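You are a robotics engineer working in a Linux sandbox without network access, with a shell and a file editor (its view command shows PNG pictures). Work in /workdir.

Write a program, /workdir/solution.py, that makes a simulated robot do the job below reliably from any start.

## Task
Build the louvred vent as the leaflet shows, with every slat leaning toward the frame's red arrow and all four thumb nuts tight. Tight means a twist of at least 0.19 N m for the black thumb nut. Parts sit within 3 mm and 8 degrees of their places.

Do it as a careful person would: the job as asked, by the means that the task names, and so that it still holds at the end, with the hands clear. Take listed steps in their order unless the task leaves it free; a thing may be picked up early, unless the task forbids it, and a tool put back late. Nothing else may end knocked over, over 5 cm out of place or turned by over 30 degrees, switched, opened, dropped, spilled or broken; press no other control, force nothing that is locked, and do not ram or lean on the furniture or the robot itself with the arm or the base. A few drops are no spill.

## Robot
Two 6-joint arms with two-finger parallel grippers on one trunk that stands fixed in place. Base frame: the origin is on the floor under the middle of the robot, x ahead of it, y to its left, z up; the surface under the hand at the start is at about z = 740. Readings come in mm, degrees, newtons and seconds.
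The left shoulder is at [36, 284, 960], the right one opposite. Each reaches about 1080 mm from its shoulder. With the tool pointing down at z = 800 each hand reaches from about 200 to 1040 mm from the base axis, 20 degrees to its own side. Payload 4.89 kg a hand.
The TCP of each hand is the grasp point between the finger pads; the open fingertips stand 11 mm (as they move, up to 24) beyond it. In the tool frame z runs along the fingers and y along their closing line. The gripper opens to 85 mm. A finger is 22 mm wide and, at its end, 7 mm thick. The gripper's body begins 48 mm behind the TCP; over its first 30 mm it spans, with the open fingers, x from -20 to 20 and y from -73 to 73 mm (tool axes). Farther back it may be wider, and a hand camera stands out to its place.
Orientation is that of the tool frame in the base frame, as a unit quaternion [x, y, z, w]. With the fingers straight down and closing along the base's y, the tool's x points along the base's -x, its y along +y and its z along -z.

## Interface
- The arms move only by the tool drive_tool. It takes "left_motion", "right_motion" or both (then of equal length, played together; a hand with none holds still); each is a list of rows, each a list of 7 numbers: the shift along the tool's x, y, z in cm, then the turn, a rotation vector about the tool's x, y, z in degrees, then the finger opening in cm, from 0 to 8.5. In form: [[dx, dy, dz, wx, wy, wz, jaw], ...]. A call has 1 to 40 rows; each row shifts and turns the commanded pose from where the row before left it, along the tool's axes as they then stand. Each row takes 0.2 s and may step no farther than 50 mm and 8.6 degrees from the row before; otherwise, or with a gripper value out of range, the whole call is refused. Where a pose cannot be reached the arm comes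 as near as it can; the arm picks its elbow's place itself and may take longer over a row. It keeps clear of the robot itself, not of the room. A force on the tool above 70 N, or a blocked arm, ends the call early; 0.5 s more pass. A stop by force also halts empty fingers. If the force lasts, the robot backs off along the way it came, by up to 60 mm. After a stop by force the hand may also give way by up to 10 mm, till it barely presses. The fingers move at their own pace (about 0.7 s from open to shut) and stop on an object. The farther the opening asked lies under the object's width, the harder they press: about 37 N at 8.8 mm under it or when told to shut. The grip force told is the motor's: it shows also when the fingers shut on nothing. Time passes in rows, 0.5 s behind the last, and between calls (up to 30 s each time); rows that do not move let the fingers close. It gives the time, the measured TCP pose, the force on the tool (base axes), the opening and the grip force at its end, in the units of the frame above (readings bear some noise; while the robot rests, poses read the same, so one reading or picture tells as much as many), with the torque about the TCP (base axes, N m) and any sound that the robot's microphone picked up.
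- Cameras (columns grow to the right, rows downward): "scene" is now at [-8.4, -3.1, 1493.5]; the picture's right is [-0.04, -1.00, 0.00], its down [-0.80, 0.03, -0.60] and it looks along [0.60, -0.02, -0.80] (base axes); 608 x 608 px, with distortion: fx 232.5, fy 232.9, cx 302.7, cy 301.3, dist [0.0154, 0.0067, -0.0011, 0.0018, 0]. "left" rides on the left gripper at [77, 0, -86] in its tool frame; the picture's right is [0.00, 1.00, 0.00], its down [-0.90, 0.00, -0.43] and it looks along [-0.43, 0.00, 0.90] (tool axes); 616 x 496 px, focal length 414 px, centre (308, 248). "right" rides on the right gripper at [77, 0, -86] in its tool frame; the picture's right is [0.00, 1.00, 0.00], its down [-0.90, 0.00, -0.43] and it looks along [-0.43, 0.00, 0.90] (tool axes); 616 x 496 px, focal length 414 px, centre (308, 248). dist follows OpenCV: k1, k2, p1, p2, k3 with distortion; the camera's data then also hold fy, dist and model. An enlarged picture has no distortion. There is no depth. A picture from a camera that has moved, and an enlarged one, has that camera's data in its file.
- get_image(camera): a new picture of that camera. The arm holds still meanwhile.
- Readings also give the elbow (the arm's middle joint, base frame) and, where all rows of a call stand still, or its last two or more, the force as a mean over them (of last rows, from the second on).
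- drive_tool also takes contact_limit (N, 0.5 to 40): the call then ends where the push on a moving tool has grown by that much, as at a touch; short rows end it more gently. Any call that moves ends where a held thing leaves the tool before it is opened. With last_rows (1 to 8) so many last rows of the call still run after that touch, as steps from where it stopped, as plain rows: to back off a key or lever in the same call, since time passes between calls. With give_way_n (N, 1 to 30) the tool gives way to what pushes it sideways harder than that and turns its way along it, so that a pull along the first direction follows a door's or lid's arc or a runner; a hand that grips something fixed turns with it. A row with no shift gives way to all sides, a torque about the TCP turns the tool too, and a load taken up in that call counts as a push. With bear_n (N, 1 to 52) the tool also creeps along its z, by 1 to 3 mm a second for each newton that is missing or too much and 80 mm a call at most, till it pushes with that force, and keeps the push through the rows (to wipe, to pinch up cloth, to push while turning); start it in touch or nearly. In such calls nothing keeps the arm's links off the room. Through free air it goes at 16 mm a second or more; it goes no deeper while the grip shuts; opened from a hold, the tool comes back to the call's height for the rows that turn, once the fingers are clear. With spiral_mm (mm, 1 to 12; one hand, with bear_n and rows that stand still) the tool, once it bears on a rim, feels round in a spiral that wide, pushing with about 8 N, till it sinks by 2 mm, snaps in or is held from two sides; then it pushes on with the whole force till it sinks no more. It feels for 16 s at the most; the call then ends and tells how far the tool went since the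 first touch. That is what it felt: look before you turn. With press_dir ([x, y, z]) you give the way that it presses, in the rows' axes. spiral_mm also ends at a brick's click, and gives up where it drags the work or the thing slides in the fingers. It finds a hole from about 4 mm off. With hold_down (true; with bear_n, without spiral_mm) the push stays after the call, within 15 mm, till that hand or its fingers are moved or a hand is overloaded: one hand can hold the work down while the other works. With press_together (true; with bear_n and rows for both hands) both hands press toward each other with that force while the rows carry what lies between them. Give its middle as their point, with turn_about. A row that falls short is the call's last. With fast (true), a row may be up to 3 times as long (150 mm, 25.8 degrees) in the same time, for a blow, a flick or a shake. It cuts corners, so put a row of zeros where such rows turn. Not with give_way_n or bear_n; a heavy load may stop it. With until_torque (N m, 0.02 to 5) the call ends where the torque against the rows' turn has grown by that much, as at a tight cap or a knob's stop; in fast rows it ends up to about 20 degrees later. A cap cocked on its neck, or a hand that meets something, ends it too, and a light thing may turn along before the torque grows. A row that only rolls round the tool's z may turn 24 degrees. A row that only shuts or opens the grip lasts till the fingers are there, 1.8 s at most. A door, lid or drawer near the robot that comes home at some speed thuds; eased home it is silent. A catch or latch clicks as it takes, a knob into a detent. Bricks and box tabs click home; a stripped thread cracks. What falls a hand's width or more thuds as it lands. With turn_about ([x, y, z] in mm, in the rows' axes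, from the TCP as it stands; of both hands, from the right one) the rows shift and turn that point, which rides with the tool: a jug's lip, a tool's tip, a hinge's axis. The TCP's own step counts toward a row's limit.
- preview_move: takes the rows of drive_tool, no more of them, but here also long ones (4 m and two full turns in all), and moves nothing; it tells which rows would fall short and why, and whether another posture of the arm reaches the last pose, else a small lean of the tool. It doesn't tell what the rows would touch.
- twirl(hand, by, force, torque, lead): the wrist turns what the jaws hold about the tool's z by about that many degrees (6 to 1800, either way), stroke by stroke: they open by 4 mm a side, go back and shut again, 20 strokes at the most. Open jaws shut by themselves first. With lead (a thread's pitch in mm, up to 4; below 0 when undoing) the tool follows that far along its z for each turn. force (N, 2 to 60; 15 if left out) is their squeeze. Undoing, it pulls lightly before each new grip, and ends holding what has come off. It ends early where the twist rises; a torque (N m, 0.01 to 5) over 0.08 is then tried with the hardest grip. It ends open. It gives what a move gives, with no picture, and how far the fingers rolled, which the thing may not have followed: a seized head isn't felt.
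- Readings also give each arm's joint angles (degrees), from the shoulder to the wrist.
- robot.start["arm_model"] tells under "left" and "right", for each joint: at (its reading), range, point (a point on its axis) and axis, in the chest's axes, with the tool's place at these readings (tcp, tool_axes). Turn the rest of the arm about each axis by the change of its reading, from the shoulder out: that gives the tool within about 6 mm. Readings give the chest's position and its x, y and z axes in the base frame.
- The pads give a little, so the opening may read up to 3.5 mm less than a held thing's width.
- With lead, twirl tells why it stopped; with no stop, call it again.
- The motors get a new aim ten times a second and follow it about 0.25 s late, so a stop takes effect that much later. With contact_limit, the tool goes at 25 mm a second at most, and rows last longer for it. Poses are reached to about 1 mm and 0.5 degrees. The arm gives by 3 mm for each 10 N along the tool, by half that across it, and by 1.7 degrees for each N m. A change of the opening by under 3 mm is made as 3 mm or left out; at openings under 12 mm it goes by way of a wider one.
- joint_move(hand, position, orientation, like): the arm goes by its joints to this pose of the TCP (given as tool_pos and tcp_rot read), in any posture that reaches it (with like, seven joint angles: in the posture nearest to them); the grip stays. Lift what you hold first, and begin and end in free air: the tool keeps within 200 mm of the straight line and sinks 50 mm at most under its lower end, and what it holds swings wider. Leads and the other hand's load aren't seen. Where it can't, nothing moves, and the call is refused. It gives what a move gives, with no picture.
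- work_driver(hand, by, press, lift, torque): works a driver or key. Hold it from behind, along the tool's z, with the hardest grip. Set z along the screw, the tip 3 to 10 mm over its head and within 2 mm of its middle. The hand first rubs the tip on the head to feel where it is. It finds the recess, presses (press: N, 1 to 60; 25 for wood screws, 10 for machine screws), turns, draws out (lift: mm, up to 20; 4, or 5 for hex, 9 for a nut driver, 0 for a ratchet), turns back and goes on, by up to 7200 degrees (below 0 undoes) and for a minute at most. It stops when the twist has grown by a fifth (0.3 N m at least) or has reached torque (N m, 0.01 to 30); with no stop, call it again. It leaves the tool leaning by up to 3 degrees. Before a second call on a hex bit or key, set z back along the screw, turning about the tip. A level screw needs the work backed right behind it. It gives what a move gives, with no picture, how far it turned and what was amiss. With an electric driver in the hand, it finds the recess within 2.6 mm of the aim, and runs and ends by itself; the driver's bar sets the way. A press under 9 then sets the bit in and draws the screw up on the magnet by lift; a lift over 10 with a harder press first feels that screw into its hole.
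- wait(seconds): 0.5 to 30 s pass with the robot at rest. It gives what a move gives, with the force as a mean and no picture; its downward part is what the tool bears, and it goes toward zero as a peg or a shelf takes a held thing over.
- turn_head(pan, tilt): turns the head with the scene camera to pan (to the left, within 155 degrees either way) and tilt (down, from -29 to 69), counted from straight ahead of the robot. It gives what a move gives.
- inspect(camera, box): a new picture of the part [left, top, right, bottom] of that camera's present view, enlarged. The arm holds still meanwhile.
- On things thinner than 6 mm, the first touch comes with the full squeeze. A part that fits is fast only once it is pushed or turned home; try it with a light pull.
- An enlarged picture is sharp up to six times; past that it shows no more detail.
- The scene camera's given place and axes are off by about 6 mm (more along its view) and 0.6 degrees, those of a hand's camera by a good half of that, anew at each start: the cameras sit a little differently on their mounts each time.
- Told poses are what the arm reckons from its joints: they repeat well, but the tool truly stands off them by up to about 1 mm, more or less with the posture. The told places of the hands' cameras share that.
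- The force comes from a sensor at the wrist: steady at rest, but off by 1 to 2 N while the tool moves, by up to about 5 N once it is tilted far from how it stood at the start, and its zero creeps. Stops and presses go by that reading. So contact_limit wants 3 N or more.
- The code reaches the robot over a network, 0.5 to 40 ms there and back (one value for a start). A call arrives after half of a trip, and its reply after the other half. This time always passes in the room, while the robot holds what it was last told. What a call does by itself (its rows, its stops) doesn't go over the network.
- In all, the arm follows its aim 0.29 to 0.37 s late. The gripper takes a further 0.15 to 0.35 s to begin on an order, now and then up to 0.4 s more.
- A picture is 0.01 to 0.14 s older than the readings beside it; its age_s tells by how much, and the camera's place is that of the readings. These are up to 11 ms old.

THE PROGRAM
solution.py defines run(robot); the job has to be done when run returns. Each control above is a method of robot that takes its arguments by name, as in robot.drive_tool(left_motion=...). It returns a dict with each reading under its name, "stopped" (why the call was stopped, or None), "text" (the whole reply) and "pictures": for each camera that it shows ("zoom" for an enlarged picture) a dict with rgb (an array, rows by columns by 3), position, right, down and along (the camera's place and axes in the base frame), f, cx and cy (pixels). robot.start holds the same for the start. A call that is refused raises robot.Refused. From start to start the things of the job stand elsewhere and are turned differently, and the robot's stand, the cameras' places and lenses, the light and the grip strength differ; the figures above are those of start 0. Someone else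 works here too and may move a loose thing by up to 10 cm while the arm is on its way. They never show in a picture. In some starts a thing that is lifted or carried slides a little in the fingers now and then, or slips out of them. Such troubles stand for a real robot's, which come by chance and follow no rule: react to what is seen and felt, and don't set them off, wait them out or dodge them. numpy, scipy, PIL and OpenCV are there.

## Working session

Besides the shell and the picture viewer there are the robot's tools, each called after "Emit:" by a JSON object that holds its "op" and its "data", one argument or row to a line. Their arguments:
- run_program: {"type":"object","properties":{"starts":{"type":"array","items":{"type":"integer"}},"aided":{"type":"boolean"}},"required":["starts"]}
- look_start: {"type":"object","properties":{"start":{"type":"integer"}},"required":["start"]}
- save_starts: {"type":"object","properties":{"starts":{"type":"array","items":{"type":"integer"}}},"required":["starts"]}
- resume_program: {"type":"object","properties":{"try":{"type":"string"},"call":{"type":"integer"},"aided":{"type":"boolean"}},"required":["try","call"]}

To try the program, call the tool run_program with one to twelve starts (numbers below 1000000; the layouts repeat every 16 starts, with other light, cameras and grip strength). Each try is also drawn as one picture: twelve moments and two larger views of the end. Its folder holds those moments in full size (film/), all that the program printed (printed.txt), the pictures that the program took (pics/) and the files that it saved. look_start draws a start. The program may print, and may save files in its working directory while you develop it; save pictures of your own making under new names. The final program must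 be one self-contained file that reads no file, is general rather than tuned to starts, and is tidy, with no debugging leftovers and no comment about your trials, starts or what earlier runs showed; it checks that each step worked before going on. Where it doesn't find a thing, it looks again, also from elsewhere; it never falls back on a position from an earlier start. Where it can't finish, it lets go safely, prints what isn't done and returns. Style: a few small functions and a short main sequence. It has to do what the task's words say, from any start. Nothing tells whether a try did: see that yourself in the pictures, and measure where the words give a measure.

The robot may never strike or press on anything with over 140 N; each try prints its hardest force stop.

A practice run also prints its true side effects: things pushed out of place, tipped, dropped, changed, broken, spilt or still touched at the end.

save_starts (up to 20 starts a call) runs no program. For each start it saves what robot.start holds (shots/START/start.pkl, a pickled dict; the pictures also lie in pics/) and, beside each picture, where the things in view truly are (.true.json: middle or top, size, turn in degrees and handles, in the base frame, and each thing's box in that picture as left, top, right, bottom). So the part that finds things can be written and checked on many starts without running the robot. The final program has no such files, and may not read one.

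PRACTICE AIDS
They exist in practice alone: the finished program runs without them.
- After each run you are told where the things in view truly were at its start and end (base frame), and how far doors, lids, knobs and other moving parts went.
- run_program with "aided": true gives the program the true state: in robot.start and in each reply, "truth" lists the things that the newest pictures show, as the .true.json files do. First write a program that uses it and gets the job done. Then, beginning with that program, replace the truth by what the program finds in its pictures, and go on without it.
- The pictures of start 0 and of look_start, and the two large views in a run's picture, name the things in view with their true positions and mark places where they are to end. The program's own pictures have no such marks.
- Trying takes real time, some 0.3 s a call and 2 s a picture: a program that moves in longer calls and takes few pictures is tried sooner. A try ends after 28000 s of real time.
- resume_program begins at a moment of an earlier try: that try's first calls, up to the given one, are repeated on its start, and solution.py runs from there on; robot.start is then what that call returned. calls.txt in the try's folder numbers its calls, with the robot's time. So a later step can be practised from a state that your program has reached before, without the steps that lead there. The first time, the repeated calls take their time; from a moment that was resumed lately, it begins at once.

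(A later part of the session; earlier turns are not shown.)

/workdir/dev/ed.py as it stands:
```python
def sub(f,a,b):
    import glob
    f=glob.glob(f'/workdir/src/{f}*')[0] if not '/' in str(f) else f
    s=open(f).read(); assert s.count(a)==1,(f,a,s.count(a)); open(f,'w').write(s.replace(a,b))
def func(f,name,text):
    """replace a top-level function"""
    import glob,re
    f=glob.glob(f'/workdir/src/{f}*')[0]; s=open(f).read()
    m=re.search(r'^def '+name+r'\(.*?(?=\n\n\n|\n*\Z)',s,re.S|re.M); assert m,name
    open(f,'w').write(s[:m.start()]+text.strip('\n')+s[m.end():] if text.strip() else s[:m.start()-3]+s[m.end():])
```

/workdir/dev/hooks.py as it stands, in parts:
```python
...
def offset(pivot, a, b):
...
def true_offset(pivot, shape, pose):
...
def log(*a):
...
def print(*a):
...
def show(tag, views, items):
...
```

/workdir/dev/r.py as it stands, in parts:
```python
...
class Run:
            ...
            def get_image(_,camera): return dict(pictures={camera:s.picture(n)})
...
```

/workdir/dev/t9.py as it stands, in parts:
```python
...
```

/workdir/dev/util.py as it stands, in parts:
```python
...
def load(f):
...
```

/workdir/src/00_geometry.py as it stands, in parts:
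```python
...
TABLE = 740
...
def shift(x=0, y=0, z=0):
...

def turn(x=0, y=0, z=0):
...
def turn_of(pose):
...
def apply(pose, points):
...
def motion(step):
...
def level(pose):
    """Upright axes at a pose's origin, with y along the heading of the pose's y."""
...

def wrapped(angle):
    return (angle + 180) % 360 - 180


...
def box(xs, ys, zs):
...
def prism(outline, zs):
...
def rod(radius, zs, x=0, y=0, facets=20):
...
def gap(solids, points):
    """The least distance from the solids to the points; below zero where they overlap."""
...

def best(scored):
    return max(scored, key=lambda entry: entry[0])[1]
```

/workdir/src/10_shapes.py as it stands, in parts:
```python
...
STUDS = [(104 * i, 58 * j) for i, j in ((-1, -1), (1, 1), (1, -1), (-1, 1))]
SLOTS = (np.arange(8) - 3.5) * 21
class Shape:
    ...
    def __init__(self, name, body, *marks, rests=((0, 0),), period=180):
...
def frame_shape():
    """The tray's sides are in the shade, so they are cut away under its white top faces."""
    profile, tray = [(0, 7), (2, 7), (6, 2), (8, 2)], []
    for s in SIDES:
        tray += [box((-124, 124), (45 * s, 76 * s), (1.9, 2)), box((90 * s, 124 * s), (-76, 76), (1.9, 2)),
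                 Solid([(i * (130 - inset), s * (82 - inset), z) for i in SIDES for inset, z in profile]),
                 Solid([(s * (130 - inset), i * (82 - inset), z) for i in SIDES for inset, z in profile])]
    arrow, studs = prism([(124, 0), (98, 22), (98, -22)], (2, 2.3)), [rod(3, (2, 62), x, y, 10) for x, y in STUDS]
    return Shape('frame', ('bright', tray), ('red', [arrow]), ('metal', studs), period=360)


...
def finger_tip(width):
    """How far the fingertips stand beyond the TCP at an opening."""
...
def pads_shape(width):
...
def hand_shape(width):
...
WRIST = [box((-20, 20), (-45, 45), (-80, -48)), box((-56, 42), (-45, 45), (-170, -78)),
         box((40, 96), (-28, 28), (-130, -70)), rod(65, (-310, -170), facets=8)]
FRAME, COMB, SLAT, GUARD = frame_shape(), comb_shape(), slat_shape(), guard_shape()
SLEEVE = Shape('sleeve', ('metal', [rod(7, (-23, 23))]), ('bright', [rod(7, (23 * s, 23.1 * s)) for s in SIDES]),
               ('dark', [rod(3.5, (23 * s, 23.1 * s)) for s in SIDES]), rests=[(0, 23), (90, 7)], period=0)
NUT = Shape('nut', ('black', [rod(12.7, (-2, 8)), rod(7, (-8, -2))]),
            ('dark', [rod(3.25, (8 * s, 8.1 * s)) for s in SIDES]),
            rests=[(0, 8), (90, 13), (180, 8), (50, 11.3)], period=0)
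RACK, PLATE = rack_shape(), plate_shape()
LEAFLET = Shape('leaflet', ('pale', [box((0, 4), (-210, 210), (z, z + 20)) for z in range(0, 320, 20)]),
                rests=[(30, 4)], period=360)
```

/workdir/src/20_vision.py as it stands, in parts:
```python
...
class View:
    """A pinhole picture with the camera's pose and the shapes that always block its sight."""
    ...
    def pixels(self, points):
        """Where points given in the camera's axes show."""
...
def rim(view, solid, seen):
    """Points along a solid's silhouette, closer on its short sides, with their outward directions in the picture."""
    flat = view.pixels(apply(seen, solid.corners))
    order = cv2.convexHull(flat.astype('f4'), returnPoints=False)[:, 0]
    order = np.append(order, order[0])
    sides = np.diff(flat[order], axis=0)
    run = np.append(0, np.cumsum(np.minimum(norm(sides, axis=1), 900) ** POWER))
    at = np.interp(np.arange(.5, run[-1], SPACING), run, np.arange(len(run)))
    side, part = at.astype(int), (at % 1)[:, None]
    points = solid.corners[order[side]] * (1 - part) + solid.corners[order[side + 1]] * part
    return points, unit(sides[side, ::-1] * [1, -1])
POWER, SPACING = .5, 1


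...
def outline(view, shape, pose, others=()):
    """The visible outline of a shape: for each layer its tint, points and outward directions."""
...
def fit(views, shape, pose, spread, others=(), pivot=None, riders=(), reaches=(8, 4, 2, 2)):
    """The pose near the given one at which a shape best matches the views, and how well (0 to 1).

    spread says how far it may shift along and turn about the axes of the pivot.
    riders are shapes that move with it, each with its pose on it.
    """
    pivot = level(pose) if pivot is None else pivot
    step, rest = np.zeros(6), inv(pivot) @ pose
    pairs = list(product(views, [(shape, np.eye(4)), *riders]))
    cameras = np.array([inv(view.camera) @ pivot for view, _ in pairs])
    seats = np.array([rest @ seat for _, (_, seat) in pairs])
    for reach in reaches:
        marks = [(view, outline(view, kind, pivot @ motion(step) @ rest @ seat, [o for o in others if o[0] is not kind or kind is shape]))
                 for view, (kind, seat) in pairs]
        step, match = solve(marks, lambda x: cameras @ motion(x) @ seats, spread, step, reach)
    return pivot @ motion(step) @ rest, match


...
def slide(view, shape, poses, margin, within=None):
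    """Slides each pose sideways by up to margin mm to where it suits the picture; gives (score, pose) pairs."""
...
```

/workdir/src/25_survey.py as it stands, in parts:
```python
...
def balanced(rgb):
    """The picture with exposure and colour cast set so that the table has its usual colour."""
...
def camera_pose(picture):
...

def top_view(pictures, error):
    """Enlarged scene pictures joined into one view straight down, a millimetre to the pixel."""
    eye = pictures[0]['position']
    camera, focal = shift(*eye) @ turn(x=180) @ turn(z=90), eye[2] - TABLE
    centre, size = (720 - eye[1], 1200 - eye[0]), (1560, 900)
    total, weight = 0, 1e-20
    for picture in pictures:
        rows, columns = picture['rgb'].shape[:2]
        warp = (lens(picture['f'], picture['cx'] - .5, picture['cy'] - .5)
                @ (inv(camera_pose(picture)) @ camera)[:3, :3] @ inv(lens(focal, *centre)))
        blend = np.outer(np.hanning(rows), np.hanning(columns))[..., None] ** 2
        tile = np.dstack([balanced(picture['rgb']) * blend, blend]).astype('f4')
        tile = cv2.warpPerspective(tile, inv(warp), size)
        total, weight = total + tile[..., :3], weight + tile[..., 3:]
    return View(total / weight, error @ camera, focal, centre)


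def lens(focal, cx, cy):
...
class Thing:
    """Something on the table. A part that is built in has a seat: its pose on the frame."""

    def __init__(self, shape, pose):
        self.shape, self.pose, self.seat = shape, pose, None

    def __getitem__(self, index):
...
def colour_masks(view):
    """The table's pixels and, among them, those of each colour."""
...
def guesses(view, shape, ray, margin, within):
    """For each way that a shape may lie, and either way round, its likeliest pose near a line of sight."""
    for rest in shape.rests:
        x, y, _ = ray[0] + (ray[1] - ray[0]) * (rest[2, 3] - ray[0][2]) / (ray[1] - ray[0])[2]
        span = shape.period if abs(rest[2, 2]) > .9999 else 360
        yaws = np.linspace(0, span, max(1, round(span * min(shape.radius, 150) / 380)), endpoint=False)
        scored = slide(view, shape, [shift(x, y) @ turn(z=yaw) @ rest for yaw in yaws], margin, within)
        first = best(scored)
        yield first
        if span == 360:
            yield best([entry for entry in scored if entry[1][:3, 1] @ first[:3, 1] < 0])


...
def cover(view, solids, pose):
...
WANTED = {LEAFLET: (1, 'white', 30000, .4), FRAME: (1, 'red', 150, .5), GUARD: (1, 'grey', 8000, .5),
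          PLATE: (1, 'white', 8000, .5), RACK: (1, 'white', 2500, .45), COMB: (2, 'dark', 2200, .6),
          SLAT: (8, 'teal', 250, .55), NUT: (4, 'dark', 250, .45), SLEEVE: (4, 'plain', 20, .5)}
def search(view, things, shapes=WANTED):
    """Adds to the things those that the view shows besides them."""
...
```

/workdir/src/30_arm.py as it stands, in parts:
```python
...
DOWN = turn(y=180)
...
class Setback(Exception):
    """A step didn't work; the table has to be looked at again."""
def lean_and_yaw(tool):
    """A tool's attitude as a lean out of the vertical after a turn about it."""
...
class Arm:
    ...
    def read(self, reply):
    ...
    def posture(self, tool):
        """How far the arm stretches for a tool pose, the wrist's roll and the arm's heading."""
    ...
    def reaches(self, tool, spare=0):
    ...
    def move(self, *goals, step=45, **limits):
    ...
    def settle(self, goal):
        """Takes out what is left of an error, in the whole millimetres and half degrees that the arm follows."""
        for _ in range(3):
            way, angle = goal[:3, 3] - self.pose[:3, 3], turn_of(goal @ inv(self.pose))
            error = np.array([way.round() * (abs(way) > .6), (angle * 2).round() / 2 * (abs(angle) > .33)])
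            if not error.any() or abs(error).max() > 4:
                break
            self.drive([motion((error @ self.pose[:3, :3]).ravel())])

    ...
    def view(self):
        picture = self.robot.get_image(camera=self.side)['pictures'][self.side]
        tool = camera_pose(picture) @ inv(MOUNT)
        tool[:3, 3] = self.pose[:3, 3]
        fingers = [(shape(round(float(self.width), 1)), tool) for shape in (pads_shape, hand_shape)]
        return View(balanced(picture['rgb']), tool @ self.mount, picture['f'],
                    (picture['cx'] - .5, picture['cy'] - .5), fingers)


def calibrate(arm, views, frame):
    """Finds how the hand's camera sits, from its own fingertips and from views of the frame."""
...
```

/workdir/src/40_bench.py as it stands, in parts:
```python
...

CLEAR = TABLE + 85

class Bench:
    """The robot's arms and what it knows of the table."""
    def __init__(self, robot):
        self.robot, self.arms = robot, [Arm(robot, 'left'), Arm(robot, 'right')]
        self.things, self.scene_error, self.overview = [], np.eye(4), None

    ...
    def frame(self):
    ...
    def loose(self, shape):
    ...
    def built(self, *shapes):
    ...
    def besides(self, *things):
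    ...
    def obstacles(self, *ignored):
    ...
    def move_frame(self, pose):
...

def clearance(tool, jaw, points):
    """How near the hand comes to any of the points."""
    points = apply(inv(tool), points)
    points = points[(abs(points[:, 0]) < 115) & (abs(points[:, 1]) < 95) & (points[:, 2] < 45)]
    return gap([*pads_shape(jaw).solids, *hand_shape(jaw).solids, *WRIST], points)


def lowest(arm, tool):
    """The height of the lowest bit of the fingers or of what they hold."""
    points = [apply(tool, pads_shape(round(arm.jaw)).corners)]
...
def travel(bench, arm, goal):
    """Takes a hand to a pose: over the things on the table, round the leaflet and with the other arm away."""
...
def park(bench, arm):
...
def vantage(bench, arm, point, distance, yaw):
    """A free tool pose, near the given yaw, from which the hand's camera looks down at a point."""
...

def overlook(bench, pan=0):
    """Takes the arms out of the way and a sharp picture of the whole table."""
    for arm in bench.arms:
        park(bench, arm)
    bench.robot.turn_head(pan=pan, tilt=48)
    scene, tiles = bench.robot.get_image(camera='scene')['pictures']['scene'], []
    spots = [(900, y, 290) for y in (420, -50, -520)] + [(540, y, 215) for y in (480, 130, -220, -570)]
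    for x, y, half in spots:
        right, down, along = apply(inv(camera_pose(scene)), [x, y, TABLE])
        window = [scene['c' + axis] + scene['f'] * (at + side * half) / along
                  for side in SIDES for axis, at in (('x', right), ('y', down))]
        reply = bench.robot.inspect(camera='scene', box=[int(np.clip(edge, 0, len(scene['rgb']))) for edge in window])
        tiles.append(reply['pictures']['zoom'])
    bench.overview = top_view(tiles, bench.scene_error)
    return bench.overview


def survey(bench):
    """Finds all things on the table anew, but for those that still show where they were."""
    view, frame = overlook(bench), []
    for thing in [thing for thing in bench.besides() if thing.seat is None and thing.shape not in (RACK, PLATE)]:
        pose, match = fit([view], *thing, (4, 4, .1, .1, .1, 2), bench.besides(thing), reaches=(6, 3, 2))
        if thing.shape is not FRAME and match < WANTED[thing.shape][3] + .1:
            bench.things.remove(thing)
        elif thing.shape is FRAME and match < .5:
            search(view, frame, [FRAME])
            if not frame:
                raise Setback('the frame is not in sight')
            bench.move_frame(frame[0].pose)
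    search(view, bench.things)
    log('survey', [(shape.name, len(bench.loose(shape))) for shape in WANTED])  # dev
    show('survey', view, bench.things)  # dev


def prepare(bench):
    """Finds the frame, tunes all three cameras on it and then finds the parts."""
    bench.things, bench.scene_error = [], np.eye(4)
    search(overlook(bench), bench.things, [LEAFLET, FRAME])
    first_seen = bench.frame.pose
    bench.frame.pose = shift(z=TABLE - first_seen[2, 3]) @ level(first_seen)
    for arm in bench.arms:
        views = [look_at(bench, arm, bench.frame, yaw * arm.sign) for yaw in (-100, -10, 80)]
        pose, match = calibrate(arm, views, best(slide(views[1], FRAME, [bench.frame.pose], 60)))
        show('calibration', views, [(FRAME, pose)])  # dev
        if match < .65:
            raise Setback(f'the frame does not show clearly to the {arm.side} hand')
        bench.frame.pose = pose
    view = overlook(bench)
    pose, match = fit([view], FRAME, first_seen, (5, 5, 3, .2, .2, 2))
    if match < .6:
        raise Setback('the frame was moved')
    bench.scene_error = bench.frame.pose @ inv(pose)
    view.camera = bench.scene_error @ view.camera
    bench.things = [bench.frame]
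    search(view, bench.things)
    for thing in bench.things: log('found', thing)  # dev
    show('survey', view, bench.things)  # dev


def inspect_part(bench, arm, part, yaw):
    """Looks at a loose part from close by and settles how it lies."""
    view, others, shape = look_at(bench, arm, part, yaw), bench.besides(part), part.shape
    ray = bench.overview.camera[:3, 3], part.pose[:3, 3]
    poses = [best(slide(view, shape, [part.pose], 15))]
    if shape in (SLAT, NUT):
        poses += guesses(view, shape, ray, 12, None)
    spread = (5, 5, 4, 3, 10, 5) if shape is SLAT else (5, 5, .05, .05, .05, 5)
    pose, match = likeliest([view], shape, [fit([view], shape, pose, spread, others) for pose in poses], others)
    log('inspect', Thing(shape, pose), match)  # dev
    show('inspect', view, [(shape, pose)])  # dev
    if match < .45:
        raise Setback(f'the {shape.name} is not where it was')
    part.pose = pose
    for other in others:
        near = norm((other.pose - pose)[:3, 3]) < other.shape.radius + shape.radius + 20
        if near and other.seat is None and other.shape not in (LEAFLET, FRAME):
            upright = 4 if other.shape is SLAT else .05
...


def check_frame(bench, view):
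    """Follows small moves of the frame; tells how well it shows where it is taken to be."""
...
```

View /workdir/tmp/a.png

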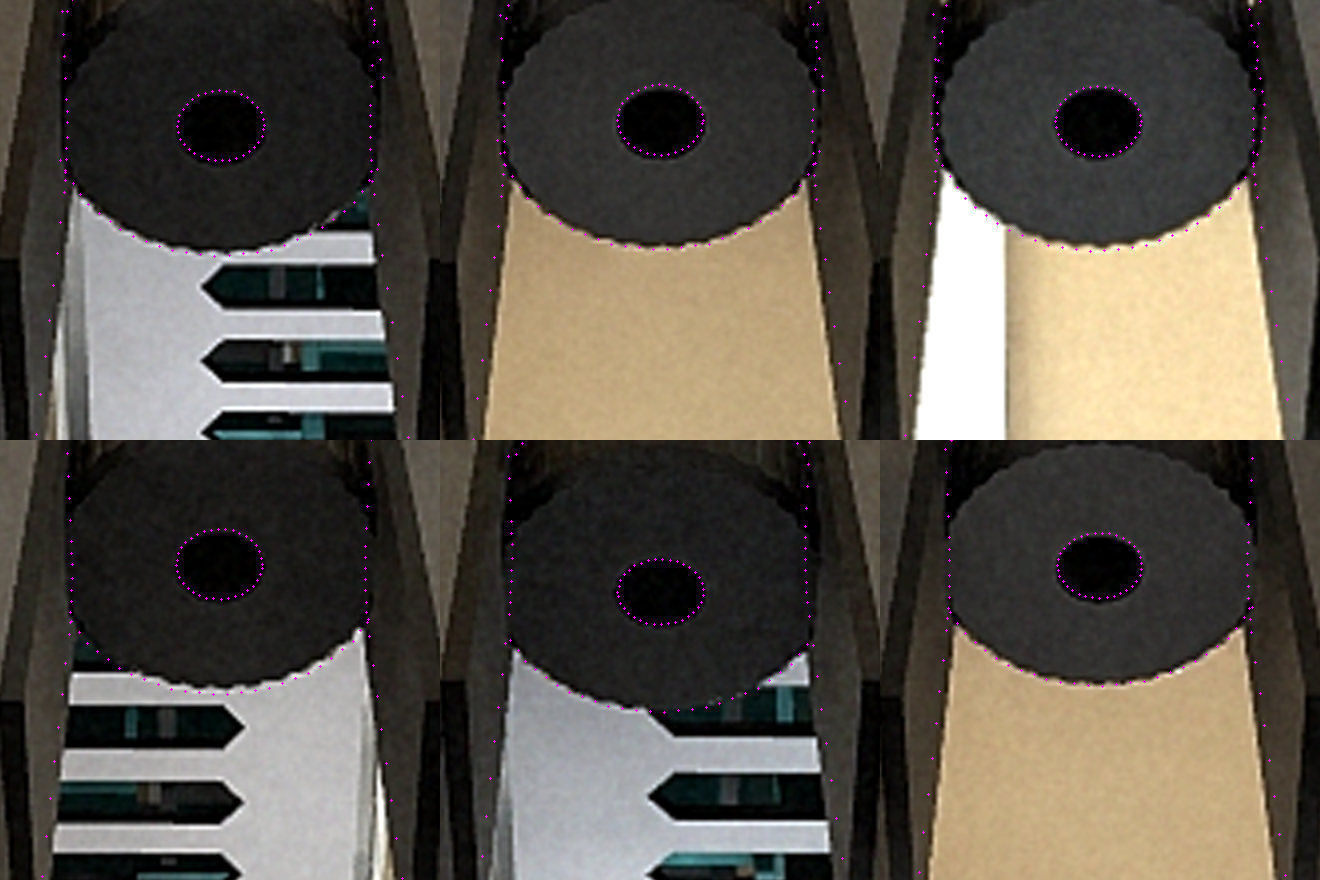

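```bash
cd /workdir/dev && python - <<'E'
from ed import *
sub(20,"** POWER))","** .5))"); sub(20,"np.arange(.5, run[-1], SPACING)","np.arange(.5, run[-1])"); sub(20,"POWER, SPACING = .5, 1\n","")
sub(20,"""        marks = [(view, outline(view, kind, pivot @ motion(step) @ rest @ seat, [o for o in others if o[0] is not kind or kind is shape]))
                 for view, (kind, seat) in pairs]
""","""        marks = [(view, outline(view, kind, pivot @ motion(step) @ rest @ seat,
                                [other for other in others if kind is shape or other[0] is not kind]))
                 for view, (kind, seat) in pairs]
""")
sub(10,"""    arrow, studs = prism([(124, 0), (98, 22), (98, -22)], (2, 2.3)), [rod(3, (2, 62), x, y, 10) for x, y in STUDS]
""","""    arrow = prism([(124, 0), (98, 22), (98, -22)], (2, 2.3))
    studs = [rod(radius, zs, x, y, 10) for x, y in STUDS for radius, zs in ((3, (2, 58)), (2.3, (58, 63)))]
""")
sub(10,"rests=[(0, 8), (90, 13), (180, 8), (50, 11.3)]","rests=[(0, 8), (90, 13), (180, 8), (42, 10.6)]")
func(25,'top_view','''
def top_view(views):
    """Views from one place joined into one that looks straight down, a millimetre to the pixel."""
    eye = views[0].camera[:3, 3]
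    camera, focal = shift(*eye) @ turn(x=180) @ turn(z=90), eye[2] - TABLE
    centre, size = (720 - eye[1], 1200 - eye[0]), (1560, 900)
    total, weight = 0, 1e-20
    for view in views:
        warp = lens(focal, *centre) @ (inv(camera) @ view.camera)[:3, :3] @ inv(lens(view.focal, *view.centre))
        blend = np.outer(*map(np.hanning, view.rgb.shape[:2])) ** 2
        for shape, pose in view.blockers:
            blend *= ~cover(view, shape.solids, pose)
        tile = cv2.warpPerspective(np.dstack([view.rgb * blend[..., None], blend]).astype('f4'), warp, size)
        total, weight = total + tile[..., :3], weight + tile[..., 3:]
    return View(total / weight, camera, focal, centre, views[0].blockers)
''')
sub(25,"""    def __init__(self, shape, pose):
        self.shape, self.pose, self.seat = shape, pose, None
""","""    def __init__(self, shape, pose):
        self.shape, self.pose, self.seat, self.tight = shape, pose, None, False
""")
sub(30,"""error = np.array([way.round() * (abs(way) > .6),""","""error = np.array([way.round() * (abs(way) > (.65, .65, 1.5)),""")
sub(30,"(abs(angle) > .33)","(abs(angle) > (.6, .6, .33))")
sub(30,"for _ in range(3):\n            way","for _ in range(2):\n            way")
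sub(40,"CLEAR = TABLE + 85","CLEAR = TABLE + 90")
sub(40,"self.things, self.scene_error, self.overview = [], np.eye(4), None","self.things, self.tried = [], []\n        self.scene_error = self.overview = None")
func(40,'overlook','''
def overlook(bench):
    """Takes the arms out of the way and a sharp picture of the whole table."""
    for arm in bench.arms:
        park(bench, arm)
    scene, tiles = bench.robot.get_image(camera='scene')['pictures']['scene'], []
    spots = [(900, y, 290) for y in (420, -50, -520)] + [(540, y, 215) for y in (480, 130, -220, -570)]
    for x, y, half in spots:
        right, down, along = apply(inv(camera_pose(scene)), [x, y, TABLE])
        window = [int(np.clip(scene['c' + axis] + scene['f'] * (at + side * half) / along, 0, len(scene['rgb'])))
                  for side in SIDES for axis, at in (('x', right), ('y', down))]
        picture = bench.robot.inspect(camera='scene', box=window)['pictures']['zoom']
        tiles.append(view_of(picture, camera_pose(picture)))
    return top_view(tiles)
''')
sub(25,"def top_view(","""def view_of(picture, camera, blockers=()):
    return View(balanced(picture['rgb']), camera, picture['f'], (picture['cx'] - .5, picture['cy'] - .5), blockers)


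def top_view(""")
sub(30,"""        return View(balanced(picture['rgb']), tool @ self.mount, picture['f'],
                    (picture['cx'] - .5, picture['cy'] - .5), fingers)""","""        return view_of(picture, tool @ self.mount, fingers)""")
func(40,'survey','''
def survey(bench):
    """Finds the frame and all loose things anew."""
    view = bench.overview = overlook(bench)
    view.camera = bench.scene_error @ view.camera
    if frame_fit(bench, view)[1] < .45:
        found = []
        search(view, found, [FRAME])
        if not found:
            raise Setback('the frame is not in sight')
        bench.move_frame(on_table(found[0].pose))
    loads = [arm.load for arm in bench.arms if arm.load]
    for arm in bench.arms:
        if arm.load:
            arm.load.pose = arm.pose @ arm.hold
    bench.things = [bench.frame, *bench.built(*WANTED), *bench.loose(RACK), *bench.loose(PLATE), *loads]
    search(view, bench.things)
    log('survey', ' '.join(f'{shape.name}:{len(bench.loose(shape))}' for shape in WANTED))  # dev
    for thing in bench.things: thing.seat is None and log('found', thing)  # dev
    show('survey', view, bench.things)  # dev


def scan(bench, shape):
    """Looks over the table with the hands' cameras for a part that the head can't see."""
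    for arm in bench.arms:
        spots = [(x, y * arm.sign, TABLE) for x, y in ((860, 150), (830, 450), (560, 480), (530, 150))]
        for spot in bench.frame.pose[:3, 3], *spots:
            view = top_view([look_at(bench, arm, np.array(spot), 340)])
            search(view, bench.things, [shape])
            show('scan', view, bench.things)  # dev
            if bench.loose(shape):
                return
    raise Setback(f'no loose {shape.name} is in sight')
''')
func(40,'look_at','''
def look_at(bench, arm, point, distance, yaw=None):
    """Brings the open hand over a point and takes a picture."""
    arm.jaw = 85
    yaw = lean_and_yaw(arm.pose)[1] if yaw is None else yaw
    travel(bench, arm, vantage(bench, arm, point, distance, yaw))
    return arm.view()


def close_view(bench, arm, thing, yaw=None):
    return look_at(bench, arm, thing.pose[:3, 3], max(210, 2.2 * thing.shape.radius), yaw)
''')
func(40,'prepare','''
def prepare(bench):
    """Finds the frame and tunes all three cameras on it."""
    bench.things = []
    bench.robot.turn_head(pan=0, tilt=48)
    search(overlook(bench), bench.things, [LEAFLET, FRAME])
    first_seen = bench.frame.pose
    bench.frame.pose = on_table(first_seen)
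    for arm in bench.arms:
        views = [close_view(bench, arm, bench.frame, yaw * arm.sign) for yaw in (-100, -10, 80)]
        bench.frame.pose, match = calibrate(arm, views, best(slide(views[1], FRAME, [bench.frame.pose], 60)))
        show('calibration', views, [bench.frame])  # dev
        if match < .72:
            raise Setback(f'the frame does not show clearly to the {arm.side} hand')
    seen, match = fit([overlook(bench)], FRAME, first_seen, (5, 5, 3, .2, .2, 2))
    if match < .6 or norm((seen - first_seen)[:3, 3]) > 4:
        raise Setback('the frame was moved')
    bench.scene_error = bench.frame.pose @ inv(seen)
''')
sub('00',"def wrapped(","""def on_table(pose):
    return shift(z=TABLE - pose[2, 3]) @ level(pose)


def wrapped(""")
sub(40,"look_at(bench, arm, part, yaw), bench","close_view(bench, arm, part, yaw), bench")
func(40,'check_frame','''
def frame_fit(bench, view):
    riders = [(thing.shape, thing.seat) for thing in bench.built(COMB, GUARD)]
    others = [thing for thing in bench.things if thing is not bench.frame]
    return fit([view], *bench.frame, (2, 2, .05, .02, .02, .7), others, riders=riders, reaches=(12, 6, 3, 2))


def check_frame(bench, view):
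    """Follows small moves of the frame."""
    pose, match = frame_fit(bench, view)
    log('frame', offset(level(pose), bench.frame.pose, pose), match, Thing(FRAME, pose))  # dev
    if match < .4:
        raise Setback('the frame is not where it was')
    bench.move_frame(pose)
''')
E
cd .. && cat > src/50_plan.py <<'E'


# ---------------------------------------------------------------- choosing grips

class Handling(NamedTuple):
    point: tuple        # where the part is pinched
    depth: float        # how far the fingertips reach past that point
    width: float        # how wide the part is there
    take: float         # the opening to take it
    release: float      # the opening to let it go
    entry: float        # how far above its seat it meets the studs or the slots
    press: float        # the push that seats it, in N


HANDLING = {COMB: Handling((0, 0, 0), 4, 22, 34, 28, 61, 9), SLAT: Handling((6.15, 0, 14), 5, 2, 14, 12, 14, 9),
            SLEEVE: Handling((0, 0, 15), 10, 14, 24, 21, 59, 5), GUARD: Handling((0, 0, 12), 6, 18, 32, 28, 13, 9),
            NUT: Handling((0, 0, 3), 7, 26, 36, 34, 5, 4)}


class Grip(NamedTuple):
    tool: np.ndarray    # the tool's pose when the fingers shut
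    hold: np.ndarray    # the part's pose in the tool after that
    jaw: float
    cost: float
    by_ear: bool = False


def pinch(shape, point, spin, pitch=0):
    """The tool's pose on a part that it takes from above."""
    use = HANDLING[shape]
    return shift(*point) @ turn(z=spin) @ DOWN @ turn(y=pitch) @ shift(z=use.depth - finger_tip(use.width))


def ear_grips(pose):
    """A slat that lies flat stands up between fingers that shut on one of its ears."""
    for y, spin, jaw in product((-60, 60, -64, 64, -68, 68), (90, -90), (20, 16)):
        tool = on_table(pose @ shift(-6, y, -15)) @ turn(z=spin) @ DOWN @ shift(z=-finger_tip(jaw) - .5)
        hold = inv(shift(-6.15, y, -14) @ turn(z=spin) @ DOWN @ shift(z=-finger_tip(2)))
        yield Grip(tool, hold, jaw, 2 + (abs(y) - 60) / 4 + (20 - jaw) / 2 + 4 * (hold[0, 3] < 0), True)


def pinches(shape, pose):
    """Tool poses on a part, with a cost each."""
    point, up = HANDLING[shape].point, pose[2, :3]
    if shape.period:
        for y, spin, pitch in product((0, -15, 15, -30, 30), (90, -90), (0, -15, 15)):
            middle = -42 * np.sign(spin) * (shape is COMB)      # puts one of its holes under the camera
            yield pinch(shape, np.add(point, (0, middle + y, 0)), spin, pitch), abs(y) / 20 + abs(pitch) / 6
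    elif up[2] > .9:
        for spin, pitch in product(range(0, 360, 15), (0, -15, 15, -30)):
            yield pinch(shape, point, spin, pitch), abs(pitch) / 6
    else:
        heading = np.degrees(np.arctan2(up[1], up[0]))
        for side, pitch in product(SIDES, (45, 35, 55, 20)):
            yield pinch(shape, point, heading + 90 + 90 * side, pitch * side), 2 + abs(pitch - 45) / 10


def grips(part):
    """The ways to take a part as it lies."""
    shape, pose = part
    if shape is SLEEVE and pose[2, 2] < -.5:
        pose = pose @ turn(y=180)
    if shape is SLAT and pose[2, 2] < .85:
        yield from ear_grips(pose)
    if shape is SLAT and abs(pose[2, 0]) < .14:                 # in a slot it comes free when it is plumb
        pose = pose @ shift(-6, 0, -14) @ turn(y=np.degrees(pose[2, 0])) @ shift(6, 0, 14)
    for (tool, cost), narrower in product(pinches(shape, pose), (0, 4 - 2 * (shape is SLAT))):
        lean = 1 + (pose @ tool)[2, 2]
        yield Grip(pose @ tool, inv(tool), HANDLING[shape].take - narrower, cost + narrower / 4 + 10 * lean)


def tool_for(shape, pose, hold):
    """Where the tool is when the part that it holds is at a pose, or as low as the combs let the fingers go."""
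    tool = pose @ inv(hold)
    tips = apply(tool, pads_shape(2).corners)[:, 2].min()
    return shift(z=max(0, TABLE + 22 - tips) * (shape is SLAT and pose[2, 3] > TABLE + 25)) @ tool


def likenesses(shape, pose):
    """The poses that come to the same as the given one."""
    return [pose @ turn(z=spin) for spin in range(0, 360, shape.period or 15)]


def trouble(arm, tool, jaw, points):
    """How awkward a tool pose is: infinite where it is out of reach or in the way of something."""
    if not all(arm.reaches(shift(z=lift) @ tool, 4) for lift in (0, 85)):
        return np.inf
    room = clearance(tool, jaw, points)
    return np.inf if room < -2.5 else max(0, 3 - room) ** 2 + max(0, 10 - room) / 10


def best_goal(arm, shape, hold, goals, points):
    chosen = np.inf, None
    for cost, goal in sorted(goals, key=first):
        if cost + .5 < chosen[0]:
            cost += trouble(arm, tool_for(shape, goal, hold), HANDLING[shape].release, points) / 10
            chosen = min(chosen, (cost, goal), key=first)
    return chosen


def plan(bench, parts, goals, arms):
    """The cheapest way to bring one of the parts to one of the goals: part, arm, grip and goal, or None."""
    options, chosen = [], (np.inf, None)
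    for part in parts:
        points = bench.obstacles(part)
        in_the_way = (abs(inv(bench.frame.pose) @ part.pose)[:2, 3] < (135, 87)).all()
        for grip in grips(part):
            failed = sum(1 + 2 * (tool[:3, 0] @ grip.tool[:3, 0] > .9) for tool in bench.tried
                         if norm((tool - grip.tool)[:3, 3]) < 12)
            options += [(grip.cost + failed - 50 * in_the_way, part, arm, grip, points) for arm in arms]
    for cost, part, arm, grip, points in sorted(options, key=first):
        if cost + .5 < chosen[0]:
            cost += trouble(arm, grip.tool, grip.jaw, points)
        if cost + .5 < chosen[0]:
            more, goal = best_goal(arm, part.shape, grip.hold, goals, points)
            chosen = min(chosen, (cost + more, (part, arm, grip, goal)), key=first)
    log('plan', chosen[0], chosen[1] and (chosen[1][0], chosen[1][1].side, chosen[1][2].hold[:3, 3], chosen[1][2][2:]))  # dev
    return chosen[1]


def free_spots(bench, shape):
    """Poses on bare table at which a part can be let go, the cheaper the better both hands get at them."""
    view, rest = bench.overview, turn(y=30 * (shape is SLAT))
    rest = shift(z=TABLE - apply(rest, shape.corners)[:, 2].min()) @ rest

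    def footprint(pose, points):
        return np.int32(view.pixels(apply(inv(view.camera), apply(pose, points) * (1, 1, 0) + (0, 0, TABLE))))

    bare, spots = np.uint8(colour_masks(view)['table']), []
    for kind, pose in bench.besides():
        cv2.fillConvexPoly(bare, cv2.convexHull(footprint(pose, kind.corners)), 0)
    room = cv2.distanceTransform(bare, cv2.DIST_L2, 3)
    for x, y, yaw in product(range(450, 900, 30), range(-450, 451, 30), range(0, 360, 45)):
        pose = shift(x, y) @ turn(z=yaw) @ rest
        if (space := room[tuple(footprint(pose, shape.points[::11]).T[::-1])].min()) > 15:
            spots.append((np.hypot(x - 550, 2 * y) / 100 + max(0, 55 - space) / 5, pose))
    return sorted(spots, key=first)[:150]
E
cat > src/60_skills.py <<'E'


# ---------------------------------------------------------------- handling

def reach_down(arm, tool, jaw):
    """Brings the fingers round what they are to grip, feeling for anything in their way."""
    near = tool @ shift(z=-22)
    arm.grip(jaw)
    if not arm.move(near, step=5, contact_limit=8):
        arm.settle(near)
        arm.move(arm.pose @ shift(z=(inv(arm.pose) @ tool)[2, 3]), step=2.5, contact_limit=6)
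    log('at grip', (inv(tool) @ arm.pose)[:3, 3], arm.force)  # dev
    if norm((tool - arm.pose)[:3, 3]) > 4:
        raise Setback('the fingers met something on their way down')


def pick(bench, arm, part, grip, first_view):
    """Takes a part up, after a last look from just above it."""
    shape, arm.jaw = part.shape, 50
    bench.tried.append(grip.tool)
    travel(bench, arm, grip.tool @ shift(z=-75))
    views, others = [first_view, arm.view()], bench.besides(part)
    pose = fit(views, shape, part.pose, (3, 3, 4, 3, 8 if shape is SLAT else 3, 3), others)[0]
    part.pose, match = fit(views[1:], shape, pose, (.5, .5, .05, .05, .05, .2), others, reaches=(3, 2))
    log('last look', part, match)  # dev
    show('last', views, [part])  # dev
    if match < .42:
        raise Setback(f'the {shape.name} is not where it was')
    grip = min(grips(part), key=lambda other: norm(other.hold - grip.hold) + abs(other.jaw - grip.jaw))
    reach_down(arm, grip.tool, grip.jaw)
    if grip.by_ear:
        arm.hold = grip.hold
        arm.grip(0, rows=10, bear_n=3)
    else:
        arm.hold = shift(*(inv(arm.pose) @ grip.tool)[:3, 3] * (1, 0, 1)) @ grip.hold
        arm.grip(0)
    arm.load = part
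    log('gripped', arm.width, arm.force)  # dev
    arm.move(shift(z=14) @ arm.pose, step=3)
    log('lifted', arm.width, arm.force, arm.torque)  # dev
    if not holding(arm):
        raise Setback(f'the fingers have no hold of the {shape.name}')
    check_hold(arm)  # dev


def holding(arm):
    width = HANDLING[arm.load.shape].width
    return max(1, width - 4) < arm.width < width + 2.5


def check_hold(arm):
    """Measures whether the part has slid or swung in the fingers; gives the picture."""
    part, view, fits = arm.load, arm.view(), []
    if not holding(arm):
        raise Setback(f'the {part.shape.name} has slipped out')
    tool = view.blockers[0][1]
    pivot = tool @ shift(z=finger_tip(arm.width) - 6)
    for drop, swing, across in product((0, 4), (0, -6, 6), (0, 1)):
        start = pivot @ shift(z=drop) @ turn(y=swing) @ inv(pivot) @ tool @ arm.hold
        spread = .1 + 4 * across, .5, .03 + drop, 1, .03 + abs(swing), .5
        pose, match = fit([view], part.shape, start, spread, pivot=pivot, reaches=(16, 8, 4, 2, 2))
        fits.append((match - .02 * bool(drop) - .03 * across - .05 * bool(swing), pose))
    log('hold', offset(pivot, tool @ arm.hold, best(fits)), '%.2f' % fits[0][0], max(fits, key=first)[0], true_offset(pivot, part.shape, best(fits)))  # dev
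    show('hold', view, [(part.shape, best(fits))])  # dev
    if max(map(first, fits)) < .35:
        raise Setback(f'the {part.shape.name} sits awry in the fingers')
    part.pose = best(fits)
    arm.hold = inv(tool) @ part.pose
    return view


def line_up(bench, arm, seat, height):
    """Brings the held part over its seat, checking on both the part and the frame from there."""
    for _ in range(4):
        view = check_hold(arm)
        if arm.load.shape is not GUARD:
            check_frame(bench, view)
        goal = shift(z=height) @ bench.frame.pose @ seat @ inv(arm.hold)
        if norm((goal - arm.pose)[:2, 3]) < 4:
            return
        arm.move(goal)


def lower(arm, start, end, press):
    """Lowers a held part from a pose till it bears on something; gives how far short of a height that is."""
    stop = arm.move(start, step=4, contact_limit=6)
    if not stop:
        arm.settle(start)
    for height, step in (start[2, 3] - 10, 1.2), (end + 5, 4), (end - 8, 1):
        if not stop and height < arm.pose[2, 3] - 2:
            stop = arm.move(shift(z=height - arm.pose[2, 3]) @ arm.pose, step=step, contact_limit=3.5 + step / 2)
    if stop:
        arm.grip(0, rows=5, bear_n=press, press_dir=[float(part) for part in -arm.pose[2, :3]])
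    log('lowered, short by', arm.pose[2, 3] - end, arm.force, arm.torque)  # dev
    return arm.pose[2, 3] - end


def insert(bench, arm, seat):
    """Puts the held part onto its studs or into its slots."""
    shape, use = arm.load.shape, HANDLING[arm.load.shape]
    travel(bench, arm, shift(z=use.entry + 22) @ bench.frame.pose @ seat @ inv(arm.hold))
    for nudge in (0, 0), (0, 0), (1.5, 0), (-1.5, 0), (0, 1.5), (0, -1.5):
        line_up(bench, arm, seat, use.entry + 22)
        over, place = arm.pose, bench.frame.pose @ shift(*nudge) @ seat
        short = lower(arm, shift(z=use.entry + 5) @ place @ inv(arm.hold), tool_for(shape, place, arm.hold)[2, 3], use.press)
        if short < -7:
            raise Setback(f'nothing bears the {shape.name} at its place')
        if short < min(8, use.entry - 2):
            return
        arm.move(shift(z=over[2, 3] - arm.pose[2, 3]) @ arm.pose, step=5)
    raise Setback(f'the {shape.name} does not go in')


def let_go(arm, jaw):
    arm.grip(jaw)
    arm.load = None
    arm.move(arm.pose @ shift(z=-30), step=8)


def check_seat(bench, arm, part, seat):
    """Counts a part as built in if it shows in its place."""
    shape, part.pose = part.shape, bench.frame.pose @ seat
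    view = close_view(bench, arm, part)
    check_frame(bench, view)
    spread = (2, 2, 3, 3, 5, 2) if shape is SLAT else (1, 1, 3, .5, .5, .5)
    part.pose, match = fit([view], shape, bench.frame.pose @ seat, spread, bench.besides(part))
    error = inv(bench.frame.pose @ seat) @ part.pose
    log('seat', error[:3, 3], turn_of(error), match, Thing(*part))  # dev
    show('seat', view, [part, bench.frame])  # dev
    if match < .55 or norm(error[:3, 3]) > 2.8 or norm(turn_of(error)) > 7:
        raise Setback(f'the {shape.name} does not sit in its place')
    part.seat = seat


def set_down(bench, arm):
    """Puts the held part on the bare table."""
    shape, use = arm.load.shape, HANDLING[arm.load.shape]
    goal = best_goal(arm, shape, arm.hold, free_spots(bench, shape), bench.obstacles())[1]
    if goal is None:
        raise Setback(f'there is no room to set the {shape.name} down')
    tool = goal @ inv(arm.hold)
    log('set down', Thing(shape, goal))  # dev
    travel(bench, arm, shift(z=40) @ tool)
    lower(arm, shift(z=15) @ tool, tool[2, 3], 3)
    let_go(arm, use.take)


def build_in(bench, shape, seat):
    """Takes a loose part to its seat or, if no hand can, to a better spot on the table."""
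    if not bench.loose(shape):
        scan(bench, shape)

    def choose(parts, arms):
        seats = [(0, pose) for pose in likenesses(shape, bench.frame.pose @ seat)]
        if way := plan(bench, parts, seats, arms):
            return *way, True
        if way := plan(bench, parts, free_spots(bench, shape), arms):
            return *way, False
        raise Setback(f'no hand can get at a {shape.name}')

    part, arm, grip, *_ = choose(bench.loose(shape), bench.arms)
    crosswise = lean_and_yaw(grip.tool)[1] - 80 * np.sign(arm.posture(grip.tool)[1])
    view = inspect_part(bench, arm, part, crosswise)
    part, arm, grip, goal, direct = choose([part], sorted(bench.arms, key=lambda other: other is not arm))
    pick(bench, arm, part, grip, view)
    if direct:
        seat = inv(bench.frame.pose) @ goal
        insert(bench, arm, seat)
        let_go(arm, HANDLING[shape].release)
        check_seat(bench, arm, part, seat)
    else:
        set_down(bench, arm)
        raise Setback(f'a {shape.name} had to be set down on its way')


def upright_grip(bench, shape, pose, ignored):
    """The arm and the tool pose to take hold of a part from straight above, or None."""
    points, use = bench.obstacles(ignored), HANDLING[shape]
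    tools = [level(like) @ pinch(shape, use.point, 90) for like in likenesses(shape, pose)]
    cost, way = min([(trouble(arm, tool, use.take, points) + norm((tool - arm.pose)[:3, 3]) / 300
                      + abs(arm.posture(tool)[1]) / 200, (arm, tool)) for arm, tool in product(bench.arms, tools)],
                    key=first)
    return way if cost < np.inf else None


def draw_nearer(bench, nut):
    """Slides the vent by the guard's handle, no farther than it takes to bring a nut within reach."""
    guard, points = bench.built(GUARD)[0], bench.obstacles(bench.frame, *bench.built(*WANTED))
    way = upright_grip(bench, *guard, guard)
    for length, heading in product(range(10, 150, 5), np.radians([180, 160, 200, 140, 220])):
        enough, pull = (shift(far * np.cos(heading), far * np.sin(heading)) for far in (length - 7, length))
        room = gap([box((-130, 130), (-82, 82), (0, 70))], apply(inv(pull @ bench.frame.pose), points))
        if way and room > 4 and upright_grip(bench, NUT, enough @ nut.pose, nut):
            arm, tool = way
            log('pull', pull[:2, 3], room)  # dev
            travel(bench, arm, shift(z=60) @ tool)
            reach_down(arm, tool, HANDLING[GUARD].take)
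            arm.grip(0)
            start = arm.pose
            arm.move(pull @ start, step=2, contact_limit=25)
            log('pulled', arm.force, arm.torque)  # dev
            bench.move_frame(shift(*(arm.pose - start)[:2, 3]) @ bench.frame.pose)
            let_go(arm, HANDLING[GUARD].take)
            check_frame(bench, close_view(bench, arm, guard))
            return
    raise Setback('a nut is out of reach and the vent cannot be drawn nearer')


def tighten(bench, nut):
    """Runs a nut down its stud till the wrist feels the full twist."""
    if not upright_grip(bench, *nut, nut):
        draw_nearer(bench, nut)
    if not (way := upright_grip(bench, *nut, nut)):
        raise Setback('a nut is out of reach')
    arm, tool = way
    view = close_view(bench, arm, nut, lean_and_yaw(tool)[1])
    pose, match = fit([view], *nut, (3, 3, .05, .05, .05, .05), bench.besides(nut), reaches=(12, 6, 3, 2))
    log('nut', Thing(NUT, pose), match)  # dev
    if match < .55:
        raise Setback('a nut is not where it was')
    tool = shift(*(pose - nut.pose)[:2, 3]) @ tool
    arm.jaw = 50
    travel(bench, arm, shift(z=40) @ tool)
    reach_down(arm, tool, HANDLING[NUT].take)
    for _ in range(5):
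        reply = arm.read(bench.robot.twirl(hand=arm.side, by=1800, force=15, torque=TWIST, lead=1))
        log('twirl', arm.pose[:3, 3], reply['fingers rolled'], reply['stopped'], arm.width)  # dev
        if reply['stopped']:
            break
    let_go(arm, HANDLING[NUT].take + 4)
    if 'torque' not in (reply['stopped'] or ''):
        raise Setback('a nut does not get tight')
    check_seat(bench, arm, nut, shift(*nut.seat[:2, 3], 60))
    nut.tight = True


# ---------------------------------------------------------------- the job

TWIST = .3
STEPS = ([(COMB, shift(0, 58 * side, 12) @ turn(z=90)) for side in SIDES]
         + [(SLAT, shift(x + 6.15, 0, 28)) for x in SLOTS]
         + [(SLEEVE, shift(x, y, 27)) for x, y in STUDS]
         + [(GUARD, shift(z=50) @ turn(z=90))]
         + [(NUT, shift(x, y, 66)) for x, y in STUDS])


def empty_seats(bench):
    return [(shape, seat) for shape, seat in STEPS
            if not any(norm((part.seat - seat)[:2, 3]) < 5 for part in bench.built(shape))]


def recover(bench):
    """Empties the hands and finds out anew where everything is."""
    for arm in bench.arms:
        if arm.load and not holding(arm):
            let_go(arm, max(HANDLING[arm.load.shape].take, arm.width + 6))
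    if bench.scene_error is None:
        prepare(bench)
    survey(bench)
    for arm in bench.arms:
        if arm.load:
            set_down(bench, arm)
            survey(bench)


def build(bench):
    recover(bench)
    for shape, seat in empty_seats(bench):
        log('=====', shape.name, seat[:3, 3])  # dev
        if shape in (SLAT, SLEEVE) and not bench.built(shape):
            survey(bench)
        build_in(bench, shape, seat)
    for nut in bench.built(NUT):
        if not nut.tight:
            tighten(bench, nut)


def undone(bench):
    return ([f'a {shape.name} is not in place' for shape, _ in empty_seats(bench)]
            + ['a nut is not tight' for nut in bench.built(NUT) if not nut.tight])


def run(robot):
    bench, stalls = Bench(robot), []
    while undone(bench) and stalls.count(len(undone(bench))) < 4:
        try:
            build(bench)
        except (Setback, robot.Refused) as setback:
            print('Looking again:', setback)
            stalls.append(len(undone(bench)))
    for arm in bench.arms:
        park(bench, arm)
    print('Not done: ' + '; '.join(undone(bench)[:1]) if undone(bench) else 'The vent is built and its nuts are tight.')
E
cd dev; python - <<'E'
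from ed import *
sub('00',"""def best(scored):
    return max(scored, key=lambda entry: entry[0])[1]""","""def first(entry):
    return entry[0]


def best(scored):
    return max(scored, key=first)[1]""")
sub(25,"""        first = best(scored)
        yield first
""","""        winner = best(scored)
        yield winner
""")
sub(25,"@ first[:3, 1] < 0","@ winner[:3, 1] < 0")
func(40,'clearance','''
def clearance(tool, jaw, points):
    """How near the hand comes to the table or to any of the points."""
    pads, body = pads_shape(jaw).solids, [*hand_shape(jaw).solids, *WRIST]
    height = min(apply(tool, solid.corners)[:, 2].min() + 9 * (solid in pads) for solid in pads + body) - TABLE
    points = apply(inv(tool), points)
    points = points[(abs(points[:, 0]) < 115) & (abs(points[:, 1]) < 95) & (points[:, 2] < 45)]
    return gap(pads + body, points) if height > 6 else -9
''')
E
cd ..; export OMP_NUM_THREADS=1 OPENBLAS_NUM_THREADS=1
(python dev/t9.py 16 18 19 21 22 23 24 > tmp/o1 2>&1 & python dev/t9.py 26 27 28 29 31 1 4 > tmp/o2 2>&1; wait); cat tmp/o1 tmp/o2 | cut -c1-140 | grep -vE "\[ ?[2-5]\.[0-9 ]+ [0-9]\.[0-9 ]*\]"
```

```text
16 23 31.2s leaflet 0.76 frame 0.75 guard 0.90 pin plate 0.83 rack 0.65 comb 0.91 slat 0.74 nut 0.59 sleeve 0.64
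   slat    [741.5  74.3 743.4] yaw  101.7 tilt   42.7 pitch  -0.2 0.86 [12.9   1.76]
18 23 26.5s leaflet 0.79 frame 0.77 guard 0.90 pin plate 0.83 rack 0.56 comb 0.91 slat 0.77 nut 0.62 sleeve 0.69
   slat    [725.1 224.6 769. ] yaw  -90.2 tilt   -3.2 pitch   0.1 0.78 [1.59 6.24]
19 21 23.7s leaflet 0.72 frame 0.78 guard 0.90 pin plate 0.85 rack 0.73 comb 0.73 slat 0.76 nut 0.66 sleeve 0.68
21 21 25.0s leaflet 0.83 frame 0.79 guard 0.86 pin plate 0.82 rack 0.57 comb 0.88 slat 0.59 nut 0.65 sleeve 0.62
22 23 26.5s leaflet 0.79 frame 0.78 guard 0.85 pin plate 0.79 rack 0.70 comb 0.84 slat 0.79 nut 0.63 sleeve 0.64
23 22 29.7s leaflet 0.81 frame 0.77 guard 0.90 pin plate 0.84 rack 0.69 comb 0.88 slat 0.75 nut 0.51 sleeve 0.60
   nut     [ 557.8 -474.1  753. ] yaw  151.1 tilt   90.0 pitch   0.0 0.51 None
24 23 22.0s leaflet 0.90 frame 0.78 guard 0.86 pin plate 0.83 rack 0.56 comb 0.75 slat 0.66 nut 0.70 sleeve 0.64
26 22 27.9s leaflet 0.85 frame 0.80 guard 0.88 pin plate 0.84 rack 0.67 comb 0.91 slat 0.72 nut 0.73 sleeve 0.60
27 22 30.7s leaflet 0.54 frame 0.75 guard 0.89 pin plate 0.80 rack 0.66 comb 0.93 slat 0.73 nut 0.63 sleeve 0.66
   slat    [960.2 134.5 769. ] yaw   98.2 tilt   16.9 pitch  -0.2 0.74 [18.32  1.16]
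   nut     [ 640.  -412.3  750.6] yaw -154.3 tilt   42.0 pitch  -0.0 0.63 None
28 22 22.9s leaflet 0.86 frame 0.77 guard 0.85 pin plate 0.79 rack 0.67 comb 0.76 slat 0.72 nut 0.72 sleeve 0.51
   sleeve  [ 682.4 -260.4  763. ] yaw   -0.2 tilt    0.0 pitch   0.0 0.70 [8.17 0.  ]
   sleeve  [ 625.2 -396.7  747. ] yaw  138.5 tilt   90.0 pitch   0.0 0.51 [60.9 90. ]
29 23 23.7s leaflet 0.84 frame 0.79 guard 0.93 pin plate 0.86 rack 0.66 comb 0.73 slat 0.62 nut 0.68 sleeve 0.60
31 22 28.2s leaflet 0.83 frame 0.78 guard 0.91 pin plate 0.84 rack 0.59 comb 0.89 slat 0.75 nut 0.69 sleeve 0.65
   slat    [635.6 224.3 769. ] yaw  -90.8 tilt   -3.3 pitch   0.0 0.75 [1.69 7.29]
   sleeve  [ 527.  -336.6  763. ] yaw   -0.0 tilt    0.0 pitch   0.0 0.66 [8.27 0.  ]
1 23 31.6s leaflet 0.85 frame 0.79 guard 0.90 pin plate 0.84 rack 0.68 comb 0.92 slat 0.76 nut 0.70 sleeve 0.51
4 23 27.1s leaflet 0.82 frame 0.78 guard 0.91 pin plate 0.82 rack 0.58 comb 0.92 slat 0.75 nut 0.72 sleeve 0.51
```

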